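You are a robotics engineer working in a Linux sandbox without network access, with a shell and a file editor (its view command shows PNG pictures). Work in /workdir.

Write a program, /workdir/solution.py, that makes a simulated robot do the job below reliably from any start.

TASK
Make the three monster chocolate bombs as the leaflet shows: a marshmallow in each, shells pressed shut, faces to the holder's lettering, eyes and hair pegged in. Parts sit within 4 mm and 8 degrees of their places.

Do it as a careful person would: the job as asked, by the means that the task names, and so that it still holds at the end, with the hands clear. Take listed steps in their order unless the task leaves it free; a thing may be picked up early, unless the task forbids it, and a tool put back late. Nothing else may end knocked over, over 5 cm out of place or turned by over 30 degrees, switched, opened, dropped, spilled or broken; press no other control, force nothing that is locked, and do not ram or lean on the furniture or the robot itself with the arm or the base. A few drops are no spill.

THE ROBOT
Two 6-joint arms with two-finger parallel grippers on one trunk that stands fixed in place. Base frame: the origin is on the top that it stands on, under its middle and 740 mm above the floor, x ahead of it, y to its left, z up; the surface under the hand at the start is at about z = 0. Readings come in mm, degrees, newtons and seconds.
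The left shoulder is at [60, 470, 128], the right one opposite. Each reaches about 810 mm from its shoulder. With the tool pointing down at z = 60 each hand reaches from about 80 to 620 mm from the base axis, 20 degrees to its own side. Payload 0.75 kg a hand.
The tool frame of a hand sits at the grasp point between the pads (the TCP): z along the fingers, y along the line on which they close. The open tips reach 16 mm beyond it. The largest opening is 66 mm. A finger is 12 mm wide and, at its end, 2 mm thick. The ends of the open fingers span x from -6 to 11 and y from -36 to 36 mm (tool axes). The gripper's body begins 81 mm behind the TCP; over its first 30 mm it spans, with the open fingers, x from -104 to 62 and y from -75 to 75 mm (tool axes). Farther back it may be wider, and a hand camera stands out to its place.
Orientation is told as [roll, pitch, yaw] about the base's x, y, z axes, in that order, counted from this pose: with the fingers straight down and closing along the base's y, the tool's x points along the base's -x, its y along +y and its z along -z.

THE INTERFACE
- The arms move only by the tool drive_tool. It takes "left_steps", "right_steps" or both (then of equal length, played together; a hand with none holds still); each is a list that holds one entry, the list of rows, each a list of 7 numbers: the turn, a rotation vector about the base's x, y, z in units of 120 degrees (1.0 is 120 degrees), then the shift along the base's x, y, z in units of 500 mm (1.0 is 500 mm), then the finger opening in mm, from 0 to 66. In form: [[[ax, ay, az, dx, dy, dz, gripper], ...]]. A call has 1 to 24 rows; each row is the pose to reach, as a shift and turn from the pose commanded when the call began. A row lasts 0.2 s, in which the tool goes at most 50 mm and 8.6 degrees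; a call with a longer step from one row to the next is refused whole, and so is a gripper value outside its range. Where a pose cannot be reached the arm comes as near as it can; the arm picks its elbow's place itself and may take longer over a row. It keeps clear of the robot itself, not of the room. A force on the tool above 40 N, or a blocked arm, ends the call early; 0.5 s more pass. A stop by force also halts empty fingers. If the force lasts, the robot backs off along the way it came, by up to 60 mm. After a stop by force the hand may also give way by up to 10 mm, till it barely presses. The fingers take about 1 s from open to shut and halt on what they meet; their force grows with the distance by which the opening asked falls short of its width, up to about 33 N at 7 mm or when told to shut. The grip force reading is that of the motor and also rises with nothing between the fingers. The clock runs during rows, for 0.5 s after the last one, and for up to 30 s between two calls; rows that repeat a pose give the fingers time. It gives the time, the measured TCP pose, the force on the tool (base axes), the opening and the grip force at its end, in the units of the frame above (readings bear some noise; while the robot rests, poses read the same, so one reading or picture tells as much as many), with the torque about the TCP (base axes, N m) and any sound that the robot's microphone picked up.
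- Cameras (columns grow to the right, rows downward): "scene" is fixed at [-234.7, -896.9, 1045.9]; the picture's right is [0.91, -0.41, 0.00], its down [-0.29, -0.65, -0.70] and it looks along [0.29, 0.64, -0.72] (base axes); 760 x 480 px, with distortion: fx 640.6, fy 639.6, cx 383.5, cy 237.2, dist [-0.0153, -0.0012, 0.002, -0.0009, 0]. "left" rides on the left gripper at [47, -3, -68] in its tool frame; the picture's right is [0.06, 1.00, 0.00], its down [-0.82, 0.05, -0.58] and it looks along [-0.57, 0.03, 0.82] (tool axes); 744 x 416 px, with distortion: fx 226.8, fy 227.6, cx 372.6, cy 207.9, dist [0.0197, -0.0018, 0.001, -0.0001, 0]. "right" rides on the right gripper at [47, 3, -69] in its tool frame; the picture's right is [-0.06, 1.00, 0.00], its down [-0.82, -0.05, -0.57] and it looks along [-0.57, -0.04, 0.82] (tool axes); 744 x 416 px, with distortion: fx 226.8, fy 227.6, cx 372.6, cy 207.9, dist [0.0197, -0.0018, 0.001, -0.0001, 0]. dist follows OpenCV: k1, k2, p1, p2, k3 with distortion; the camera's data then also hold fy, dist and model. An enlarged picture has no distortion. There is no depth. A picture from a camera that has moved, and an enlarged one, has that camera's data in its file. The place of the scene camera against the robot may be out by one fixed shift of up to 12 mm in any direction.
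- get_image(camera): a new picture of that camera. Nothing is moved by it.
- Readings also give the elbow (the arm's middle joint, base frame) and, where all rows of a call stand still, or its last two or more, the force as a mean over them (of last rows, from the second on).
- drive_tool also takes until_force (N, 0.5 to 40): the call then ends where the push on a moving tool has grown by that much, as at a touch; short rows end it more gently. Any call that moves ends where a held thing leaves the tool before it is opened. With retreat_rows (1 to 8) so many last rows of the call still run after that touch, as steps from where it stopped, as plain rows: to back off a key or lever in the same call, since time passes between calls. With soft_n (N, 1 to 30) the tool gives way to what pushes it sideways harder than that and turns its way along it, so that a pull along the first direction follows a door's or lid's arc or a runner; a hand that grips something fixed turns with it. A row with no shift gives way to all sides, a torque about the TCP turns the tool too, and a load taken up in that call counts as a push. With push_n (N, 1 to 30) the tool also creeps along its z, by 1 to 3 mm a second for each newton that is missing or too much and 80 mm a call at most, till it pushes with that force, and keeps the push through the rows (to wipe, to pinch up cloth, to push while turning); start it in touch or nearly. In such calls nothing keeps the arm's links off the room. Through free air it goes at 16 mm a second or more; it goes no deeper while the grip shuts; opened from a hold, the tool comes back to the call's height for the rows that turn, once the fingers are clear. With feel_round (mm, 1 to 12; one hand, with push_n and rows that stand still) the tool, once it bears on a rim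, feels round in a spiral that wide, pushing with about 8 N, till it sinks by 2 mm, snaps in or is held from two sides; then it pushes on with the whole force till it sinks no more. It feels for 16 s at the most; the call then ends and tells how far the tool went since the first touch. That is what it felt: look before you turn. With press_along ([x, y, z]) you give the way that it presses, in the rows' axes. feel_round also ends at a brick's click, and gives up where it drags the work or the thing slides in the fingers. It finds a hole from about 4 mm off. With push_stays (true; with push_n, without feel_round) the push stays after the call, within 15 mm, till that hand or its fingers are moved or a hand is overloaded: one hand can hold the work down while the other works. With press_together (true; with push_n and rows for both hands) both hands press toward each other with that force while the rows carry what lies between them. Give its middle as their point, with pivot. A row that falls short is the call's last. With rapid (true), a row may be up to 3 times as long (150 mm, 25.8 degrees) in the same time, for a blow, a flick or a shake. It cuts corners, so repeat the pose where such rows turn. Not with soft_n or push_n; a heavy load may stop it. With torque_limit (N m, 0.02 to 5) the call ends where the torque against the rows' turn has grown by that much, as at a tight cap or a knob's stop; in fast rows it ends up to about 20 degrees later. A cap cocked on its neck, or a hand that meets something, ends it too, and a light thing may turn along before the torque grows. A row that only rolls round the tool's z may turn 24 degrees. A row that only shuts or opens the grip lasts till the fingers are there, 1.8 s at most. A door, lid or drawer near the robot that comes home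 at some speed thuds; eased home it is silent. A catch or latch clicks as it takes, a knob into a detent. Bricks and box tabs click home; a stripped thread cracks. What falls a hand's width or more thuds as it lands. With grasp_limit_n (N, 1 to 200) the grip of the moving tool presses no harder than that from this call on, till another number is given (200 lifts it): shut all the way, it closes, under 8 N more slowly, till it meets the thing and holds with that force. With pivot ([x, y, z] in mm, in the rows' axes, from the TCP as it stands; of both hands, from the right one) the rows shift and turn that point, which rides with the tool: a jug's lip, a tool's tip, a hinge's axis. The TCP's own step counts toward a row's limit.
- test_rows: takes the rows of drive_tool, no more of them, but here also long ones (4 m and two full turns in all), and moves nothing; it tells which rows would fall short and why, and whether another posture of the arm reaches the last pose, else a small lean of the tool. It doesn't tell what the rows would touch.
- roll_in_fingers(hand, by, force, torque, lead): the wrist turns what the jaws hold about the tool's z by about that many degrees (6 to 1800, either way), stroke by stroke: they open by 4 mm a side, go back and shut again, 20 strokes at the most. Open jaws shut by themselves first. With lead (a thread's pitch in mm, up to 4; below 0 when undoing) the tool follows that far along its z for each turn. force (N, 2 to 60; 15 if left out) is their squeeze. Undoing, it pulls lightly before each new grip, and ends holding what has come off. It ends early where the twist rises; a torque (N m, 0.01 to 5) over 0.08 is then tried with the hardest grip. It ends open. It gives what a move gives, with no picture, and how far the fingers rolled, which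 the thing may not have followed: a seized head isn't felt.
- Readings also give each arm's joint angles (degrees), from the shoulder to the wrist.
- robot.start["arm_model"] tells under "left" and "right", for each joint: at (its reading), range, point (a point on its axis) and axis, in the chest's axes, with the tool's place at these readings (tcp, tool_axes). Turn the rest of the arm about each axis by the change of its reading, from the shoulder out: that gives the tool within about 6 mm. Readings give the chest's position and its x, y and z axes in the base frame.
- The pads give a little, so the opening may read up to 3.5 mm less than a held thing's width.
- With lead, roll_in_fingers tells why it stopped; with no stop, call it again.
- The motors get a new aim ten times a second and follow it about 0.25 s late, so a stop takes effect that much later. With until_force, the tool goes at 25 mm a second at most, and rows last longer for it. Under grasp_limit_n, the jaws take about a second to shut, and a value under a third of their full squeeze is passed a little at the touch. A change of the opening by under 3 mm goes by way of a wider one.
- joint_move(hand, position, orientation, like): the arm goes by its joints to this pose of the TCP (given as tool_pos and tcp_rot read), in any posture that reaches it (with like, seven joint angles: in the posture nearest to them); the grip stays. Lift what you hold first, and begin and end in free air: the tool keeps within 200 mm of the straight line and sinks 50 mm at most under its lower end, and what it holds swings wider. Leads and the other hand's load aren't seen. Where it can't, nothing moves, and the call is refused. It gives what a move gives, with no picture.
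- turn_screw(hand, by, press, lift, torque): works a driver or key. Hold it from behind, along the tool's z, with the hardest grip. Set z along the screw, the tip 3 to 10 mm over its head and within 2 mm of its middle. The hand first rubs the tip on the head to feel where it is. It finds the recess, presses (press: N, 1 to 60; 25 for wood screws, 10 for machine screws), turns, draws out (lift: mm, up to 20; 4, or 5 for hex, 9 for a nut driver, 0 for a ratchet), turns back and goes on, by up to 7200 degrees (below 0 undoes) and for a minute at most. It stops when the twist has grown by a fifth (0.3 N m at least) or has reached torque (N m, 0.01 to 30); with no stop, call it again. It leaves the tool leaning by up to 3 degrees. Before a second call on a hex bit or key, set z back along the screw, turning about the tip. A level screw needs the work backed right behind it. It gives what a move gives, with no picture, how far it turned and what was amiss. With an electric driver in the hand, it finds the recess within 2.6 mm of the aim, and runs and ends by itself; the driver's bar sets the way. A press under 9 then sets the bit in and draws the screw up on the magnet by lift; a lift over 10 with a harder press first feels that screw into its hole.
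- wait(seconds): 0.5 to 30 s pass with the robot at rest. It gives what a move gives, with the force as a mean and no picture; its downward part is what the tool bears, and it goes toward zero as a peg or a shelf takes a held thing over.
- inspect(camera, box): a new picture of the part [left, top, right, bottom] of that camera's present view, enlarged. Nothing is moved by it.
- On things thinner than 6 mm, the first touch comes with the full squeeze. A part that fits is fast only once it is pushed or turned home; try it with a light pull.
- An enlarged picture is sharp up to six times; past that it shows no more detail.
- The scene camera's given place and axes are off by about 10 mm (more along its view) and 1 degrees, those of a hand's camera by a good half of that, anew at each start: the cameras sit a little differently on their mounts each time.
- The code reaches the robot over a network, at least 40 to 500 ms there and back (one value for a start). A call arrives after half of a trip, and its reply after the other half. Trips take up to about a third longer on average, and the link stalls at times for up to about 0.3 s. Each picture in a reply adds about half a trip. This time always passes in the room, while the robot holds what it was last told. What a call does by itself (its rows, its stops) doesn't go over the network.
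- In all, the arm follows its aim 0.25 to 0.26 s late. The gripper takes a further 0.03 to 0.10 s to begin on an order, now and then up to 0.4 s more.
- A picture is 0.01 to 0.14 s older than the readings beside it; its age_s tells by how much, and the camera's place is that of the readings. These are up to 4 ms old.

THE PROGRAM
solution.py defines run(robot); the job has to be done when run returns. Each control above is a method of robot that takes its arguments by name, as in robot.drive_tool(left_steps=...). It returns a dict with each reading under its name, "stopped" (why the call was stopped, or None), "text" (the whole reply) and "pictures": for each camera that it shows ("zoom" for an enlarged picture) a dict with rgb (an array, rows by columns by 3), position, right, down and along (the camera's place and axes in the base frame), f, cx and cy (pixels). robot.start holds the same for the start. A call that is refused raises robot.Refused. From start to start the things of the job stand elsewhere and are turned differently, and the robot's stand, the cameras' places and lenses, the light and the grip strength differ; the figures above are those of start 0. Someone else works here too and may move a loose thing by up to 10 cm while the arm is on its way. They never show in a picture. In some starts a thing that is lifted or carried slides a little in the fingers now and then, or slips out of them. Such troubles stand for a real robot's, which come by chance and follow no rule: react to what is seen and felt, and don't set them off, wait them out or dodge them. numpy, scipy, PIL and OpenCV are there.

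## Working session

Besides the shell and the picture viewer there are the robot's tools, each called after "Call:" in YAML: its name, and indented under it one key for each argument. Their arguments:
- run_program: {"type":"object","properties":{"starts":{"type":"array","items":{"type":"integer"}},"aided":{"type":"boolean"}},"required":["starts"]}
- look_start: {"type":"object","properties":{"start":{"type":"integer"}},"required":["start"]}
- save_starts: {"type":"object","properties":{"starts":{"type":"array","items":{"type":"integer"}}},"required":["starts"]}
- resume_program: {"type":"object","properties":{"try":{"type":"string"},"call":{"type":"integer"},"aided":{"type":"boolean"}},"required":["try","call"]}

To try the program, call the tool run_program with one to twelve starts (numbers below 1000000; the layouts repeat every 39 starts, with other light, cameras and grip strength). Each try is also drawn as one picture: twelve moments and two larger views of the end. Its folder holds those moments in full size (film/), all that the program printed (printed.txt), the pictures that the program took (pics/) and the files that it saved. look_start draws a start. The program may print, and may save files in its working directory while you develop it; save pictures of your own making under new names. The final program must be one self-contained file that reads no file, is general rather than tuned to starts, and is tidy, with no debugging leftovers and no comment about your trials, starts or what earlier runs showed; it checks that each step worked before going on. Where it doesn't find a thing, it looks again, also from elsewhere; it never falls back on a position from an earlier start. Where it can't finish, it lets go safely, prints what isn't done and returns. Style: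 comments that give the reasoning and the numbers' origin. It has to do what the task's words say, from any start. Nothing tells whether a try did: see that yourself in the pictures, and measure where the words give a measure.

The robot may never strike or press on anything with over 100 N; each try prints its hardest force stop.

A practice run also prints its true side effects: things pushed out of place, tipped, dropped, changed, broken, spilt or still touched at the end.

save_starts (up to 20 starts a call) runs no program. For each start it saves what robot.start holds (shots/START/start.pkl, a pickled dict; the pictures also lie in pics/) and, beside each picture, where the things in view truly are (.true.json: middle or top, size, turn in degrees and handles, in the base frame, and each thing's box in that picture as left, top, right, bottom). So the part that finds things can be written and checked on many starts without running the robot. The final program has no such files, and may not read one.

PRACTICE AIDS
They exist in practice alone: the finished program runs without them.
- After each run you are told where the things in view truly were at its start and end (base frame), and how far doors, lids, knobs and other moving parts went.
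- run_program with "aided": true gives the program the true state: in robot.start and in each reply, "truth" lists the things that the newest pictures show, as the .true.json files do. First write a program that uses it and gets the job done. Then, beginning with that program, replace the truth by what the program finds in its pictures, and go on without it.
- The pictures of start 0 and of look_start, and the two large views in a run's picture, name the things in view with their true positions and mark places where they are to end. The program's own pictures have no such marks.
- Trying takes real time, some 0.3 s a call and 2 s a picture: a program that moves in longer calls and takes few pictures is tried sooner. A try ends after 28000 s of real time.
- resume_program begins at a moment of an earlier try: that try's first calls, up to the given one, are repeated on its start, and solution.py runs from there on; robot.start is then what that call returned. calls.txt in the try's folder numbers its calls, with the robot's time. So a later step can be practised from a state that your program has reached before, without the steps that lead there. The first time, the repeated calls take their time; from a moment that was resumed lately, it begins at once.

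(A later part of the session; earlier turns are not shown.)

```bash
cd /workdir; cat src/e_calib.py src/f_world.py src/g_find.py
```

```text
# ---------------------------------------------------------------- calibration

def finger_edges(view, reach):
    """The outline of both fingers' ends, matched in an enlarged picture."""
    end, back = finger_section(0, view.gap), finger_section(34, view.gap)
    outline = np.array([back[2], end[2], end[0], end[1], back[1]])
    found = []
    for line in (outline, outline[::-1] * [1, -1, 1]):
        points, outward = along_line(view, view.tool, line, 1.6)
        found.append(Edges(view, view.tool, points, outward, np.ones(len(points)), DARK, reach, mask=view.filled))
    return found


def find_mount(arm, views):
    """Find the camera's true place on the hand from the fingers, seen at two openings."""
    def pull(mount, reaches):
        for reach in reaches:
            arm.mount = mount
            for view in views:
                view.locate()
            found = [edges for view in views for edges in finger_edges(view, reach)]

            def misfits(twist):
                camera = nudged(mount, twist)
                away = rotation_between(arm.told_mount, camera)
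                return np.concatenate([e.misfit(np.eye(4), camera) * e.weights for e in found] + [0.2 * away])
            result = least_squares(misfits, np.zeros(6), loss='cauchy', f_scale=0.15 * reach)
            mount = nudged(mount, result.x)
        weights = np.concatenate([edges.weights for edges in found])
        return mount, np.mean(weights * (abs(result.fun[:-3]) < 0.15))

    # The mount can be 15 mm off, beyond the reach of the edge search: try shifts for contrast first.
    shifts = grid(*[np.arange(-18, 18.1, 1.5)] * 3)
    contrast = np.zeros(len(shifts))
    for view in views:
        end, back = finger_section(0, view.gap), finger_section(20, view.gap)
        rim = np.array([back[2], (back[2] + end[2]) / 2, end[2], end[0], (end[1] + back[1]) / 2, back[1]])
        away = np.array([[-1, -1, 0], [-1, -1, 0], [0, -1, 0.3], [1, -0.5, 1], [1.5, 1, 0], [1.5, 1, 0]])
        for side in (1, -1):
            outer, inner = (view.values(LIGHT, apply(view.tool, (rim + k * away) * [1, side, 1] - shifts[:, None]))
                            for k in (1.2, -1.2))
            contrast += np.clip((outer - inner) * (inner > 0), -0.2, 0.5).sum(1)
    arm.mount, agreement = pull(shift(shifts[np.argmax(contrast)]) @ arm.mount, (3, 2, 1.2, 0.7, 0.5))
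    arm.finger_mount = arm.mount
    for view in views:
        view.locate()
    return agreement



def holder_score(view, T):
    """How much each of the poses T looks like a dark plate with three pale cases on the blue mat."""
    plate = np.r_[grid([-122, -42, 42, 122], [-25, 0, 25], [0]), grid([-120, -100, 100, 120], [-42, 42], [0])]
    floors = np.concatenate([ring(13, 0, 4, centre) for centre in CASES])
    around = np.r_[grid(np.arange(-120, 121, 40), [-60, 60], [-6]), grid([-140, 140], [-35, 0, 35], [-6])]
    light, blue, shares = [], [], []
    for points in (plate, floors, around):
        pixels = view.project(apply(T, points))
        shown = sample(view.clear, pixels, cv2.INTER_NEAREST)
        shares.append(shown.mean(1))
        for means, channel in ((light, LIGHT), (blue, BLUE)):
            means.append((sample(view.channel(channel), pixels) * shown).sum(1) / np.maximum(shown.sum(1), 1))
    share = np.min(shares, 0)
    return share * (share > 0.4) * (np.minimum(light[1] - light[0], 1) + 2 * (blue[2] - np.maximum(blue[0], blue[1])))


def flat_poses(T, shifts, turns):
    """T moved along the table and turned about the vertical, in all combinations."""
    steps = grid(shifts[0], shifts[1], [0], turns)
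    return shift(place(T) + steps[:, :3]) @ turn(Z, steps[:, 3] + heading(T[:3, 0]))


def match_holder(view, T):
    """The holder's edges in a view whose camera may still be some cm off; None if they are not there."""
    poses = flat_poses(T, [np.arange(-48, 49, 4)] * 2, np.arange(-12, 13, 3))
    scores = holder_score(view, poses)
    T, agreement = fit(HOLDER, poses[scores.argmax()], [view], (10, 6, 4, 2, 1.5), [20, 20, 10, 3, 3, 5])
    edges = HOLDER.edges(view, T, 1.5)[0]
    return edges if scores.max() > 0.4 and agreement > 0.7 and edges.weights.sum() > 25 else None


def adjust(arms, poses, matches, reach):
    """Fit the arms' errors and the places of the slabs in poses to matches, a list of (shape, Edges).

    An arm has six zero errors and six each for base and mount; a slab has x, y and yaw.
    The spreads say how large each may plausibly be.
    """
    shapes = list(poses)
    spread = np.concatenate([[2.5] * 6 + [1.5] * 3 + [0.4] * 3 + [0.25] * 3 + [0.15] * 3] * len(arms) + [[50, 50, 20]] * len(shapes))
    for _ in range(4):
        normal = np.diag(1 / spread**2)
        errors = [np.r_[arm.zero_error, twist_between(arm.told.base, arm.base), twist_between(arm.finger_mount, arm.mount)]
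                  for arm in arms]
        slope = normal @ np.r_[np.ravel(errors), np.zeros(3 * len(shapes))]
        for shape, edges in matches:
            view, T, arm = edges.view, poses[shape], edges.view.arm
            q = view.read + arm.zero_error
            tool = arm.forward(q)
            camera = tool @ arm.mount
            points, normals = apply(T, edges.points), edges.planes @ camera[:3, :3].T
            at_camera, at_base, at_slab = (leverage(points - place(F), normals) for F in (camera, arm.base, T))
            J = np.zeros((len(points), len(spread)))
            first, last = 18 * arms.index(arm), 18 * len(arms) + 3 * shapes.index(shape)
            J[:, first:first + 18] = -np.c_[at_camera @ arm.jacobian(q, place(camera)), at_base,
                                            at_camera @ np.kron(np.eye(2), tool[:3, :3])]
            J[:, last:last + 3] = at_slab[:, [0, 1, 5]]
            # Edges are found to half a pixel, so the far ones tell less.
            grain = 0.3 + norm(points - place(camera)) / 450
            misfit = edges.misfit(T, camera)
            pull = edges.weights / (1 + (misfit / (reach * grain)) ** 2) / grain**2
            normal, slope = normal + J.T @ (J * pull[:, None]), slope + J.T @ (pull * misfit)
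        steps = -np.linalg.solve(normal, slope)
        for arm, (zero, base, mount) in zip(arms, steps[:18 * len(arms)].reshape(-1, 3, 6)):
            arm.zero_error, arm.base, arm.mount = arm.zero_error + zero, nudged(arm.base, base), nudged(arm.mount, mount)
        for shape, (x, y, yaw) in zip(shapes, steps[18 * len(arms):].reshape(-1, 3)):
            poses[shape] = nudged(poses[shape], np.array([x, y, 0, 0, 0, yaw]))


def tighten(arms, poses, views, reaches):
    """Match all slabs in all views and adjust, with an ever shorter reach."""
    for reach in reaches:
        for view in views:
            view.locate()
        matches = [(shape, shape.edges(view, T, reach)[0]) for shape, T in poses.items() for view in views]
        adjust(arms, poses, [match for match in matches if match[1].weights.sum() > 4], reach / 3)
    for view in views:
        view.locate()


def search(shape, T, views, shifts, turns, width, pivot=(0, 0, 0)):
    """The best of the poses T, shifted along the table and turned about the vertical, and its score."""
    shifts = grid(*shifts, [0])
    poses = [nudged(T @ shift(pivot), np.r_[0, 0, 0, 0, 0, yaw]) @ shift(np.negative(pivot)) for yaw in turns]
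    sums = np.array([sum(contrast(shape, pose, view, shifts, width) for view in views) for pose in poses])
    scores = sums[:, 0] / np.maximum(sums[:, 1], 0.5 * sums[:, 1].max() + 1)
    i, k = np.unravel_index(scores.argmax(), scores.shape)
    return shift(shifts[k]) @ poses[i], scores.max()


def lettering_forward(T, views):
    """The holder's pose, turned round if need be so that its white lettering lies on the -y side."""
    strips = apply(T @ turn(Z, [0, 180]), grid(np.arange(-72, 73, 2), np.arange(-47, -36, 2), [0]))
    lead = 0
    for view in views:
        shown = view.sees(strips).all(0) * (angle(place(view.pose) - place(T), Z) < 35)
        lead += np.subtract(*view.values(LIGHT, strips))[shown].sum()
    return T if lead > 0 else T @ turn(Z, 180)


# ---------------------------------------------------------------- the room

class Part:
    """A part and where it is. hold is its pose in the tool frame while a hand carries it."""

    def __init__(self, kind, pose):
        self.kind, self.pose, self.hold = kind, pose, None

    @property
    def centre(self):
        return apply(self.pose, [self.kind.middle])[0]


def outside(excess):
    """Signed distance from a box, given by how far a point lies beyond each pair of its walls."""
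    return norm(np.maximum(excess, 0)) + np.minimum(excess.max(-1), 0)


def distance_to(solids, local):
    return np.min([outside(np.c_[abs(norm(local[:, :2] - (x, y)) - radius) - wide, abs(local[:, 2] - z) - high]) - rounding
                   for x, y, z, radius, wide, high, rounding in solids], 0)


# The robot's own feet and its middle pole, which leans back; and the paper cases on the holder.
ROBOT = [solid(r, 0, h, (60, y)) for y in (-470, 470) for r, h in ((112, 25), (80, 200))] + [solid(55, 0, 60), solid(35, 0, 400)]
PAPER_CASES = [solid(29.5, 0, 16, centre[:2], hollow=25) for centre in CASES]
# The part of the table that the arms can reach.
TABLE = np.array([[20, -540], [590, 540]])


class World:
    """Where the flat things (slabs) and the parts are known to be."""

    def __init__(self):
        self.slabs, self.parts, self.spots = {}, [], []

    def floor(self, points):
        """Height of whatever flat top lies under these points."""
        height = np.zeros(np.shape(points)[:-1])
        for shape in (MAT, BOARD, HOLDER):
            T = self.slabs[shape]
            height[(abs(apply(inverse(T), points)[..., :2]) < shape.size[:2] / 2).all(-1)] = T[2, 3]
        return height

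    def clearance(self, points, skip=()):
        """Distance of each point from the nearest obstacle, up to 40 mm."""
        flat = points.reshape(-1, 3)
        gaps = np.minimum(flat[:, 2], 40)
        for shape, T in self.slabs.items():
            near = flat[:, 2] < apply(T, shape.points)[:, 2].max() + 40
            local = apply(inverse(T), flat[near]) + shape.size[2] / 2 * Z
            gaps[near] = np.minimum(gaps[near], outside(abs(local) - shape.size / 2))
        things = [([s], np.eye(4), s[:3], norm(s[4:6])) for s in ROBOT]
        things += [(PAPER_CASES, self.slabs[HOLDER], place(self.slabs[HOLDER]), 100)] * (HOLDER in self.slabs)
        things += [(part.kind.solids, part.pose, part.centre, part.kind.width / 2) for part in self.parts if part not in skip]
        for solids, T, centre, radius in things:
            near = np.flatnonzero(abs(flat[:, 1] - centre[1]) < radius + 40)
            near = near[norm(flat[near] - centre) < radius + 40]
            gaps[near] = np.minimum(gaps[near], distance_to(solids, apply(inverse(T), flat[near])))
        return gaps.reshape(points.shape[:-1])


# ---------------------------------------------------------------- finding the parts

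Spot = namedtuple('Spot', 'family point strength')


def oddities(view, world):
    """Where a picture differs from the bare surfaces: one map for each family, and where it tells."""
    surface = np.zeros(view.clear.shape, np.uint8)

    def paint(points, label):
        # Cut at the plane just before the camera, so that corners behind it do no harm.
        points = np.linspace(points[:, None], points[None], 12).reshape(-1, 3)
        points = points[view.local(points)[:, 2] > 25]
        if len(points) > 2:
            cv2.fillConvexPoly(surface, cv2.convexHull(np.int32(np.round(view.project(points)))), label)

    paint(grid(*TABLE.T + [-12, 12], [0]), 1)
    for label, shape in enumerate((MAT, BOARD, HOLDER), 2):
        paint(apply(world.slabs[shape], box(*shape.size[:2], -shape.size[2], 0)), label)
    paint(apply(world.slabs[LEAFLET], box(*LEAFLET.size[:2] + 8, -6, 0)), 0)
    for T, solids in ((np.eye(4), ROBOT), (world.slabs[HOLDER], PAPER_CASES)):
        for x, y, z, radius, wide, high, _ in solids:
            paint(apply(T, lathe((radius + wide + 3, z - high), (radius + wide + 3, z + high), count=12, centre=(x, y))), 0)
    paint(apply(world.slabs[HOLDER], LETTERING), 0)
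    for part in world.parts:
        paint(apply(part.pose, part.kind.bounds), 0)
    surface *= cv2.erode(view.clear, np.ones((3, 3)))
    change = np.stack([view.channel(tuple(weights)) for weights in np.eye(3)], -1)
    for label in range(5):
        if (surface == label).any():
            change[surface == label] -= np.median(change[surface == label], 0) if label else change[surface == 0]
    # Lamps and soft shadows vary slowly; a wide median takes them out and leaves small things.
    slow = (cv2.medianBlur(np.uint8(np.clip(change * 100 + 128, 0, 255)), 61) - 128.0) / 100
    # Against the blue mat even grey looks warm, by about 0.45.
    tints = {colour: np.clip((change @ TINTS[colour] - 0.45 * (colour == 'orange') * (surface == 2)) / 0.3 - 0.9, 0, 1)
             for colour in COLOURS}
    plain = 1 - np.max(list(tints.values()), 0)
    change = change - np.clip(slow, -0.35, 0.35)
    maps = dict(tints, white=np.clip(change @ WHITE / 0.14 - 0.6, 0, 1) * plain, dark=np.clip(change @ DARK / 0.3 - 1, 0, 1) * plain)
    return {family: np.float32(image) for family, image in maps.items()}, np.uint8(surface > 0)


def find_spots(views, world):
    """Places that look like a part from most views that cover them. Known parts are left out."""
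    step = 2
    xs, ys = (np.arange(low, high, step) for low, high in TABLE.T)
    points = grid(xs, ys, [0])
    points[:, 2] = world.floor(points) + 9
    points = points.reshape(len(xs), len(ys), 3)
    sums, weight = {}, np.zeros(points.shape[:2])
    for view in views:
        maps, tells = oddities(view, world)
        pixels = view.project(points)
        # Steep, near views count most; beyond 60 degrees things hide one another.
        steep = np.maximum((view.pose[2, 3] - points[..., 2]) / norm(points - place(view.pose)) - 0.45, 0)
        share = steep * sample(tells, pixels, cv2.INTER_NEAREST)
        weight += share
        for family, image in maps.items():
            sums[family] = sums.get(family, 0) + share * sample(image, pixels)
    spots, free = [], np.ones(weight.shape, bool)
    for family in ('green', 'purple', 'orange', 'dark', 'white'):
        radius, least = (SHELL, 0.3) if family in COLOURS else (7, 0.35 if family == 'white' else 0.6)
        disc = np.float32(cv2.getStructuringElement(cv2.MORPH_ELLIPSE, (int(2 * radius / step) | 1,) * 2))
        strength = cv2.filter2D(sums[family] / (weight + 0.03) * free, -1, disc / disc.sum())
        while strength.max() > least:
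            point = points.reshape(-1, 3)[strength.argmax()]
            # A marshmallow is wider than the disc: take the middle of the strong patch.
            point = points[(norm(points - point) < 13) & (strength > 0.85 * strength.max())].mean(0)
            spots.append(Spot(family, point, strength.max()))
            strength[norm(points - point) < radius + 21] = 0
            free &= norm(points - point) > radius + 5
    return spots


def lying(kind, point, tilt, direction):
    """The pose of a part that rests on a top at this point, its axis tilted toward direction."""
    T = turn(Z, direction) @ turn(Y, tilt) @ shift(-kind.middle)
    lowest = apply(T, np.r_[kind.shape.points, [kind.foot * Z]])[:, 2].min()
    return shift(point - lowest * Z) @ T


def turn_face(T, views, most_tilt):
    """Turn a face about its dome's centre till its bores, mouth and scar fall on dark places."""
    tilts = grid(*[np.arange(-most_tilt, most_tilt + 1, 3)] * 2, [0])
    turns = (turn(tilts[norm(tilts) <= most_tilt])[:, None] @ turn(Z, np.arange(0, 360, 4))).reshape(-1, 4, 4)
    marks = np.r_[np.repeat(SOCKETS - 0.6 * Z, 2, 0), MOUTH[::4], SCAR[1::2]]
    points, scores = apply(shift(place(T)) @ turns, marks), 0
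    for view in views:
        scale = view.f / norm(place(T) - place(view.pose))
        fine, coarse = (cv2.GaussianBlur(view.channel(DARK), (0, 0), blur * scale) for blur in (0.7, 3))
        darkness = np.tanh((fine - coarse) / 0.2) * view.clear
        facing = angle(points - place(T), place(view.pose) - points) < 80
        scores = scores + (sample(darkness, view.project(points)) * facing).mean(1)
    return shift(place(T)) @ turns[np.argmax(scores)]


def identify(family, point, views, world, radius):
    """Try every kind of a family in every way that it can rest near a point.

    Returns (score, kind, pose) for the best fit of each kind and tilt, the best first.
    """
    shell = family in COLOURS
    steps = [np.arange(-radius, radius + 0.1, 2.5 if shell else 1.5)] * 2
    floors = np.unique(world.floor(point + np.r_[[[0, 0, 0]], ring(25 if shell else 10, 0, 8)]))
    found = []
    for kind in (kind for kind in KINDS if kind.family == family):
        for tilt in kind.rests:
            turns = [0] if tilt in (0, 180) else np.arange(0, 360, 30 if shell else 20)
            tries = [search(kind.shape, lying(kind, np.r_[point[:2], floor], tilt, 0), views, steps, turns, 2.2 if shell else 1.3,
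                            kind.middle) for floor in floors]
            found.append((*max(tries, key=lambda result: result[1]), kind, tilt))
    best, results = max(result[1] for result in found), []
    for T, score, kind, tilt in found:
        if score < best - 0.3:
            continue
        # Only shells and lying parts are free to lean; the height is that of the top they rest on.
        lean = 12 if shell else 0.5 if tilt in (0, 180) else 8
        spread = np.array([4, 4, 4 if shell else 0.7, lean, lean, 15])
        if kind.faced:
            T, _ = fit(DOMES[family], T, views, (5, 3, 2, 1), spread, slack=0.4)
            T = turn_face(T, views, 45)
        T, agreement = fit(kind.shape, T, views, (4, 2, 1.5, 1, 0.7) if shell else (2, 1.5, 1, 0.7), spread, slack=0.4)
        results.append((agreement, kind, T))
    return sorted(results, key=lambda result: -result[0])


def spread_in(T, shifts, turns):
    """A covariance, in base axes, from spreads along and about the axes of frame T."""
    axes = np.kron(np.eye(2), T[:3, :3])
    return axes @ np.diag(np.square([*shifts, *turns])) @ axes.T


def refit(kind, T, view, shifts, turns, axes=None):
    """Match a part near pose T in one close view. Returns its pose and whether the match is sound.

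    shifts and turns say how far off it may be, along and about the given axes or its own.
    """
    reach = np.arange(-4, 4.1) * min(max(shifts[:2]) / 2, 1)
    start, _ = search(kind.shape, T, [view], [reach] * 2, [0], 1.0)
    spread = spread_in(T if axes is None else axes, shifts, turns)
    found, agreement = fit(kind.shape, start, [view], (2, 1.5, 1, 0.7), spread, prior=T)
    return (found, True) if agreement > kind.usual - 0.27 else (T, False)


def follow(part, view):
    """Refit a part that should be resting where it was. False if it is gone or lies differently."""
    # A slim part that stands on end can only be upright.
    lean = 1 if abs(axis_of(part.pose)[2]) > 0.998 and part.kind.width < 30 else 5
    part.pose, there = refit(part.kind, part.pose, view, [3, 3, 1.5], [lean, lean, 5 if part.kind.faced else 0.01])
    return there


def check_hold(part, view):
    """Refit how a part sits between the fingers, where it can only slide and turn along the pads."""
    T, there = refit(part.kind, view.tool @ part.hold, view, [2, 0.4, 2], [1.5, 4, 2], view.tool)
    part.hold = inverse(view.tool) @ T
    return there
```

```bash
cd /workdir; cat src/h_plan.py src/dev_log.py
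```

```text
# ---------------------------------------------------------------- planning

# The hand as points in the tool frame, from the given sizes and from pictures of it.
HAND_BODY = np.concatenate([
    grid([-33, 33], np.linspace(-75, 75, 13), [-75]), grid([-33, 33], [-75, 75], [-103]),
    grid([41, 62], np.linspace(-24, 24, 5), [-76]), grid([62], [-24, 0, 24], [-88, -100]),
    grid([-55, -68, -80, -92], np.linspace(-24, 24, 5), [-97]), grid([-104], np.linspace(-24, 24, 5), [-108, -128, -148]),
    lathe((45, -150), (45, -200), (45, -240), count=8)])
# The fingertips reach this far past the axis of a part; the hand waits this far above its work.
OVERSHOOT, HOVER = 3.0, 32.0
# No loose part stands taller than this, wherever someone may have put it.
CRUISE = 62.0
LEANS = np.arange(-180, 180, 7.5)


def finger_points(gap):
    sections = np.array([finger_section(back, gap) for back in (0, 2.5, 5, 8, 12, 17, 23, 30, 39, 50, 62)])
    finger = np.concatenate([sections, (sections[:, :2] + sections[:, 2:]) / 2], 1).reshape(-1, 3)
    return np.r_[finger, finger * [1, -1, 1]]


def grasps(kind, spins):
    """Tool poses in a part's frame that close across its axis, by spin about it and lean to it."""
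    spin, lean = grid(spins, LEANS).T
    height = np.interp(abs(lean), [0, 45, 90, 135, 180], kind.grip)
    return shift(height[:, None] * Z) @ downward(spin, lean) @ shift(OVERSHOOT * Z - TIP)


def strain(arm, q):
    """A cost that grows as a posture nears the joints' limits."""
    leeway = arm.leeway(q)
    return np.where(leeway > 0, (np.maximum(20 - leeway, 0) / 12) ** 2, np.inf)


def working_costs(world, arm, tools, opening, part):
    """How awkward it is to come straight down to each tool pose; infinite where it cannot be done."""
    lean = angle(axis_of(tools), -Z)
    costs = np.where((lean < 56) & (abs(tools[:, 2, 1]) < 0.21), (lean / 40) ** 2, np.inf)
    able = np.isfinite(costs)
    costs[able] += np.maximum(*(strain(arm, arm.solve(shift(up * Z) @ tools[able])) for up in (0, HOVER)))
    for points, rises, least, ample in ((HAND_BODY, [0], 4, 16), (finger_points(opening), [0, 7], 0.3, 3.5)):
        able = np.isfinite(costs)
        room = np.min([world.clearance(apply(tools[able], points) + up * Z, [part]).min(1) for up in rises], 0)
        costs[able] += np.where(room > least, 4 * (np.maximum(ample - room, 0) / (ample - least)) ** 2, np.inf)
    return costs


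class Seat:
    """A place for a part of one kind, fixed to a slab or to the part in another seat.

    The part first meets its base entry mm above the seat, and is pushed home with this force.
    """

    def __init__(self, world, kind, base, offset, entry=0.0, force=0.0):
        self.world, self.kind, self.base, self.offset = world, kind, base, offset
        self.entry, self.force, self.part = entry, force, None

    @property
    def pose(self):
        return (self.base.part.pose if isinstance(self.base, Seat) else self.world.slabs[self.base]) @ self.offset


def level_spins(pose, step=15):
    """Spins about a part's axis, beginning with one at which the fingers close on the level."""
    return np.arange(0, 360, step) + heading(pose[2, :3])


def opening_for(kind, letting_go=False):
    return min(kind.width + (5.5 if letting_go else 10), OPEN)


def resting_places(world, arms, part):
    """Seats where a part can be put down to be taken in another way or by the other hand."""
    kind, mat = part.kind, world.slabs[MAT]
    points = apply(mat, grid(np.arange(-125, 126, 25), np.arange(-350, 351, 25), [0]))
    room = world.clearance(points[:, None] + ring(kind.width / 2 + 14, 14, 12), [part]).min(1)
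    points = points[(room > 12) & (world.floor(points) == MAT_TOP) & (world.clearance(points + 14 * Z, [part]) > 12)]
    reaches = np.array([norm((points - place(arm.base))[:, :2]) for arm in arms])
    # Wanted: a place well within each arm's reach, and places that both can reach; all with room around.
    chosen, roomy = [], world.clearance(points[:, None] + ring(75, 30, 12), [part]).mean(1)
    for wish in (abs(reaches[0] - 380), abs(reaches[1] - 380), abs(reaches[1] - 450), reaches.max(0), reaches.max(0)):
        apart = np.min([norm(points - other) for other in chosen] + [np.full(len(points), 99)], 0)
        chosen.append(points[np.argmin(wish - 9 * roomy + 0.1 * norm(points - part.centre) + 999 * (apart < 60))])
    pegged = kind in (EYES, TUFTS)
    turns = np.arange(0, 360, 45) if pegged or kind.faced else [0]
    seats = [Seat(world, kind, MAT, inverse(mat) @ lying(kind, point, 90 * pegged, yaw)) for point in chosen for yaw in turns]
    if pegged:
        holes = BOARD_HOLES[world.clearance(apply(world.slabs[BOARD], BOARD_HOLES + 14 * Z), [part]) > 12]
        seats += [Seat(world, kind, BOARD, shift(hole - PEG_LENGTH * Z), PEG_LENGTH, 3) for hole in holes[::2]]
    return seats


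Leg = namedtuple('Leg', 'cost part arm grasp seat')


def first_leg(world, arms, part, goal, detours):
    """The first pick and place on the cheapest way to the goal, by way of resting places if allowed.

    A grasp stays the same from pick to place. A round part may turn about its axis meanwhile,
    so only its lean must suit both ends; a face must also keep its spin.
    """
    kind = part.kind

    def table(pose, letting_go):
        tools = pose @ grasps(kind, level_spins(part.pose if kind.faced else pose))
        costs = np.array([working_costs(world, arm, tools, opening_for(kind, letting_go), part) for arm in arms])
        return costs.reshape(len(arms), -1, len(LEANS))

    def shared(costs):
        return costs if kind.faced else costs.min(1, keepdims=True)

    seats = [goal] + (resting_places(world, arms, part) if detours else [])
    ends = np.array([shared(table(seat.pose, seat is goal)) for seat in seats])
    flat = ends.reshape(len(seats), -1)
    # Every further pick and place costs as much as one rather awkward grasp.
    between = np.array([(flat + row).min(1) for row in flat]) + 4
    onward = np.r_[0, np.full(len(seats) - 1, np.inf)]
    for _ in range(3):
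        onward = np.minimum(onward, (between + onward).min(1))
    totals = table(part.pose, False) + ends + onward[:, None, None, None]
    seat, arm, spin, lean = np.unravel_index(totals.argmin(), totals.shape)
    return Leg(totals.min(), part, arms[arm], grasps(kind, level_spins(part.pose))[spin * len(LEANS) + lean], seats[seat])


def raised(arm, q, height):
    """The posture with the hand so much higher; beyond its reach the shoulder alone lifts it."""
    higher = arm.solve(shift(height * Z) @ arm.forward(q))
    return higher if arm.leeway(higher) > 0 else q - np.eye(6)[1] * height / 9


def home(arm):
    """Folded up on its own side, out of the other arm's way."""
    return arm.solve(shift(place(arm.base) + [230, 0, 92]) @ downward(0))


def way_to(world, arm, goal, gap, load, part):
    """Postures that take the hand, and the load (points in the tool frame), to goal as low as is safe."""
    points = np.r_[HAND_BODY, finger_points(gap), load]
    ends = np.array([arm.joints, goal])
    tools = arm.forward(ends)
    lows = apply(tools, points)[..., 2].min(1)
    far = norm(np.diff(place(tools), axis=0))[0] > 70 or norm(rotation_between(*tools)) > 30
    needed = min(10, 0.7 * world.clearance(apply(tools, points), [part]).min())
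    for via in ([], [home(arm)]):
        for height in [0] * (not far) + [CRUISE + up for up in (0, 20, 40, 70, 100)]:
            first, last = (raised(arm, q, max(height - low, 0)) for q, low in zip(ends, lows))
            way = [ends[0], first, *via, last, goal]
            swept = apply(arm.forward(np.concatenate([np.linspace(a, b, 6 + int(abs(a - b).max() / 1.5))
                                                      for a, b in zip(way, way[1:])])), points)
            if world.clearance(swept, [part]).min() > needed and swept[..., 2].min() > min(*lows, CRUISE) - 8:
                return way[1:]
    raise Trouble('no free way for the ' + arm.hand + ' hand')


def vantage(world, arms, point, slant, earlier=(), distance=200, part=None):
    """An arm and posture whose camera sees a point between its open fingers, slant degrees off the vertical.

    Good ones are close by, have a free line of sight and differ from the earlier views.
    """
    yaw, pitch, extra = grid(np.arange(0, 360, 15), [0, -12, -24, 12], [0, -10, -22]).T
    bearing = slant + extra + pitch
    sight = axis_of(downward(yaw, -(slant + extra)))
    cameras = point - distance * sight
    costs = np.where((bearing > 5) & (bearing < 55), abs(pitch) / 40 - extra / 6, np.inf)
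    line = point - sight[:, None] * np.arange(14, 120, 6)[:, None]
    if HOLDER in world.slabs:
        costs += np.maximum(8 - world.clearance(line, [part]).min(1), 0) / 2
    for other in [spot.point for spot in world.spots] + [thing.centre for thing in world.parts]:
        if 9 < norm(other - point) < 70:
            costs += np.maximum(20 - norm(np.cross(other - point, sight)), 0) / 4
    for view in earlier:
        costs += np.maximum(70 - abs(wrap(yaw - heading(point - place(view.pose)))), 0) / 10
    options = []
    for arm in arms:
        tools = shift(cameras) @ downward(yaw, pitch) @ shift(-place(arm.mount))
        q = arm.solve(tools)
        total = costs + strain(arm, q) + np.nan_to_num(abs(q - arm.joints) @ [3, 1, 1, 1, 1, 0.7]) / 150
        able = np.flatnonzero(np.isfinite(total))
        hand = apply(tools[able], np.r_[HAND_BODY, finger_points(OPEN)])
        safe = (world.clearance(hand).min(1) > 18) & (hand[..., 2].min(1) > CRUISE)
        options += [(total[k], arm, q[k]) for k in able[safe]]
    if not options:
        raise Trouble('no place from which to look at ' + str(point.round()))
    return min(options, key=lambda option: option[0])[1:]


# ================= development only =================
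import pickle, time, traceback, os, json
np.set_printoptions(precision=2, suppress=True, linewidth=220)
class Tap:
    def __init__(s, robot):
        s.robot = robot; s.start = robot.start; s.Refused = robot.Refused; s.f = open('log.pkl', 'wb'); s.notes = open('notes.txt', 'w')
        s.n = 0; s.clock = robot.start.get('clock', 0); s.t0 = time.time(); s.truth = None; s.fit = 0
    def say(s, *a): print(f'[{s.n} {s.clock:.0f}s]', *a, file=s.notes, flush=True)
    def dump(s, **k): pickle.dump(dict(k, n=s.n), s.f); s.f.flush()
    def __getattr__(s, name):
        def call(**k):
            r = getattr(s.robot, name)(**k); s.n += 1; s.clock = r.get('clock', s.clock); s.truth = r.get('truth'); s.reply = r
            if r.get('stopped'): s.say('STOPPED', r['stopped'][:200])
            more = [l for l in r.get('text', '').split('\n') if l and name == 'drive_tool' and not l.startswith(('left_', 'right_', 'chest', 'clock', 'left joints', 'right joints', 'stops so', 'truth', 'stopped'))]
            if more: s.say('TEXT', [m[:200] for m in more])
            return r
        return call
def desc(T): return f'{place(T).round(1)} tilt {angle(axis_of(T), Z):.1f}@{heading(axis_of(T)):.0f} yaw {heading(T[:3, 0]):.0f}'
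def spy(owner, name, after=None, before=None):
    old = owner[name] if isinstance(owner, dict) else getattr(owner, name, None)
    if old is None: return
    def new(*a, **k):
        b = before(*a, **k) if before else None
        r = old(*a, **k)
        if after: after(r, b, *a, **k)
        return r
    owner.__setitem__(name, new) if isinstance(owner, dict) else setattr(owner, name, new)
ARM_KEYS = 'zero_error base mount told_mount finger_mount aim bias opening lead read gap'.split()
def state(job):
    W = job.world
    return dict(slabs={k: W.slabs.get(globals()[k]) for k in ('HOLDER', 'MAT', 'BOARD', 'LEAFLET')}, parts=[(p.kind.name, p.pose, False) for p in W.parts],
                arms=[tuple(getattr(a, k) for k in ARM_KEYS) for a in job.arms], held=job.held and (W.parts.index(job.held), job.held.hold),
                seats=[s.part and W.parts.index(s.part) for s in job.seats])
def restore(job, st):
    W = job.world; KN = {k.name: k for k in KINDS}
    W.slabs.update({globals()[k]: T for k, T in st['slabs'].items()}); W.parts[:] = [Part(KN[n], T) for n, T, _ in st['parts']]
    for a, vals in zip(job.arms, st['arms']): a.__dict__.update(zip(ARM_KEYS, vals))
    for s, i in zip(job.seats, st['seats']): s.part = None if i is None else W.parts[i]
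real_run = run
def run(robot):
    rb = Tap(robot); say = rb.say; G = globals()
    if robot.start.get('clock', 0) > 1:
        path, n = open('/workdir/resume.txt').read().split(); f = open(f'/workdir/runs/{path}/log.pkl', 'rb'); rb.n = int(n)
        rb.start = pickle.load(f)['start']
        while True:
            e = pickle.load(f)
            if e['what'] == 'plan' and e['n'] == rb.n: break
        Job.calibrate = lambda job: restore(job, e['state']); stock = Job.take_stock
        Job.take_stock = lambda job, views, *a: views and stock(job, views, *a)
    rb.dump(what='start', start=rb.start)
    def on_look(v, b, job, arm, points=None):
        v.n = rb.n; rb.dump(what='view', hand=arm.hand, jpg=cv2.imencode('.jpg', v.rgb[..., ::-1], [1, 93, cv2.IMWRITE_JPEG_SAMPLING_FACTOR, cv2.IMWRITE_JPEG_SAMPLING_FACTOR_444])[1], f=v.f, centre=v.centre, read=v.read, gap=v.gap, zoom=points is not None, state=state(job), truth=rb.truth)
        if rb.truth and points is not None and any(s.part for s in job.seats):
            say('      truth', *[f"{t['name'][:9]}{np.round(t['centre'], 1)} t{t.get('tilt')} y{t.get('yaw')};" for t in rb.truth if 'centre' in t and 'holder' not in t['name'] and norm(np.subtract(t['centre'], points.mean(0))[:2]) < 42])
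    spy(Job, 'look', on_look)
    def on_drive(r, b, arm, postures, opening=None, pace=1.0, push=None, **k):
        rb.dump(what='drive', hand=arm.hand, before=b, goal=postures[-1] - arm.zero_error, aim=arm.aim, read=arm.read, sag=arm.sag(arm.read), pace=pace, push=push, force=arm.force, bias=arm.bias, ok=r)
        if push is not None: say('   push', (push[1][2]).round(1), 'miss', (push[0] - apply(arm.pose, [TIP])[0]).round(1), 'F', arm.force.round(1), 'gap', arm.gap)
    spy(Arm, 'drive', on_drive, lambda arm, *a, **k: (arm.read, arm.aim))
    spy(Arm, 'nudge', lambda r, b, arm, miss: rb.dump(what='nudge', miss=miss, moved=apply(arm.pose, [TIP])[0] - b), lambda arm, miss: apply(arm.pose, [TIP])[0])
    spy(Arm, 'descend', lambda r, b, arm, T, *a, **k: say('   descend', rb.n - b, 'miss', arm.miss(T).round(1), 'rot', norm(rotation_between(arm.pose, T)).round(1), 'F', arm.force.round(1)), lambda *a, **k: rb.n)
    spy(Arm, 'grip', lambda r, b, arm, o, **k: o or say('   grip', arm.gap))
    spy(G, 'find_mount', lambda r, b, arm, v: say('mount', arm.hand, round(r, 2), place(arm.mount) - place(arm.told_mount)))
    spy(Job, 'calibrate', lambda r, b, job: say('calibrated', [a.zero_error for a in job.arms], *[desc(T) for T in job.world.slabs.values()]))
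    spy(G, 'find_spots', lambda r, b, *a, **k: say('spots', *[f'{s.family}{s.point[:2].astype(int)}{s.strength:.2f}' for s in r]))
    def on_id(r, b, family, point, views, *a):
        say(' id', family, point.round(), len(views), *[f'{k.name}/{angle(axis_of(T), Z):.0f}:{s:.2f}' for s, k, T in r[:3]]); rb.dump(what='identify', family=family, point=point, views=[v.n for v in views], result=[(s, k.name, T) for s, k, T in r])
    spy(G, 'identify', on_id)
    spy(Job, 'examine', lambda r, b, job, spot: say('  ->', r and r.kind.name, r and r.centre.round(1), r and desc(r.pose).split('] ')[1]))
    def on_fit(r, b, shape, T, views, *a, **k):
        rb.fit = r[1]; rb.last = r[0]
        if shape in (HOLDER, BOARD) and len(views) == 1 and views[0].f > 240: say('   slab', round(r[1], 2), 'moved', twist_between(T, r[0]).round(1)); rb.dump(what='slab', kind='HOLDER' if shape is HOLDER else 'BOARD', prior=T, pose=r[0], view=views[0].n, score=r[1])
    spy(G, 'fit', on_fit)
    def on_refit(r, b, kind, T, view, *a, **k):
        who = [f.name for f in traceback.extract_stack() if f.name != 'new'][-2]
        say('  ', who, kind.name[:12], r[1], round(rb.fit, 2), 'moved', twist_between(T, rb.last).round(1), desc(rb.last)); rb.dump(what=who, kind=kind.name, prior=T, pose=rb.last, view=view.n, score=rb.fit)
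    spy(G, 'refit', on_refit)
    def on_plan(leg, b, job, goal):
        T = leg.part.pose @ leg.grasp
        say('PLAN', goal.kind.name, leg.part.centre.round(), f'tilt {angle(axis_of(leg.part.pose), Z):.0f} cost {leg.cost:.1f}', leg.arm.hand, f'lean {angle(axis_of(T), -Z):.0f}', 'to goal' if leg.seat is goal else 'via', desc(leg.seat.pose), f'{time.process_time() - b:.1f}s')
    spy(Job, 'plan', on_plan, lambda job, goal: (rb.dump(what='plan', state=state(job)), time.process_time())[1])
    spy(Job, 'recover', None, lambda job, t, *a: say('TROUBLE', *t.args))
    if 'experiment' in G: experiment(rb)
    try:
        real_run(rb)
    except Exception:
        say('CRASH', traceback.format_exc()[-900:]); print('CRASH', traceback.format_exc()[-200:])
    say('END', f'{time.time() - rb.t0:.0f}s real, {time.process_time():.0f}s cpu')
```

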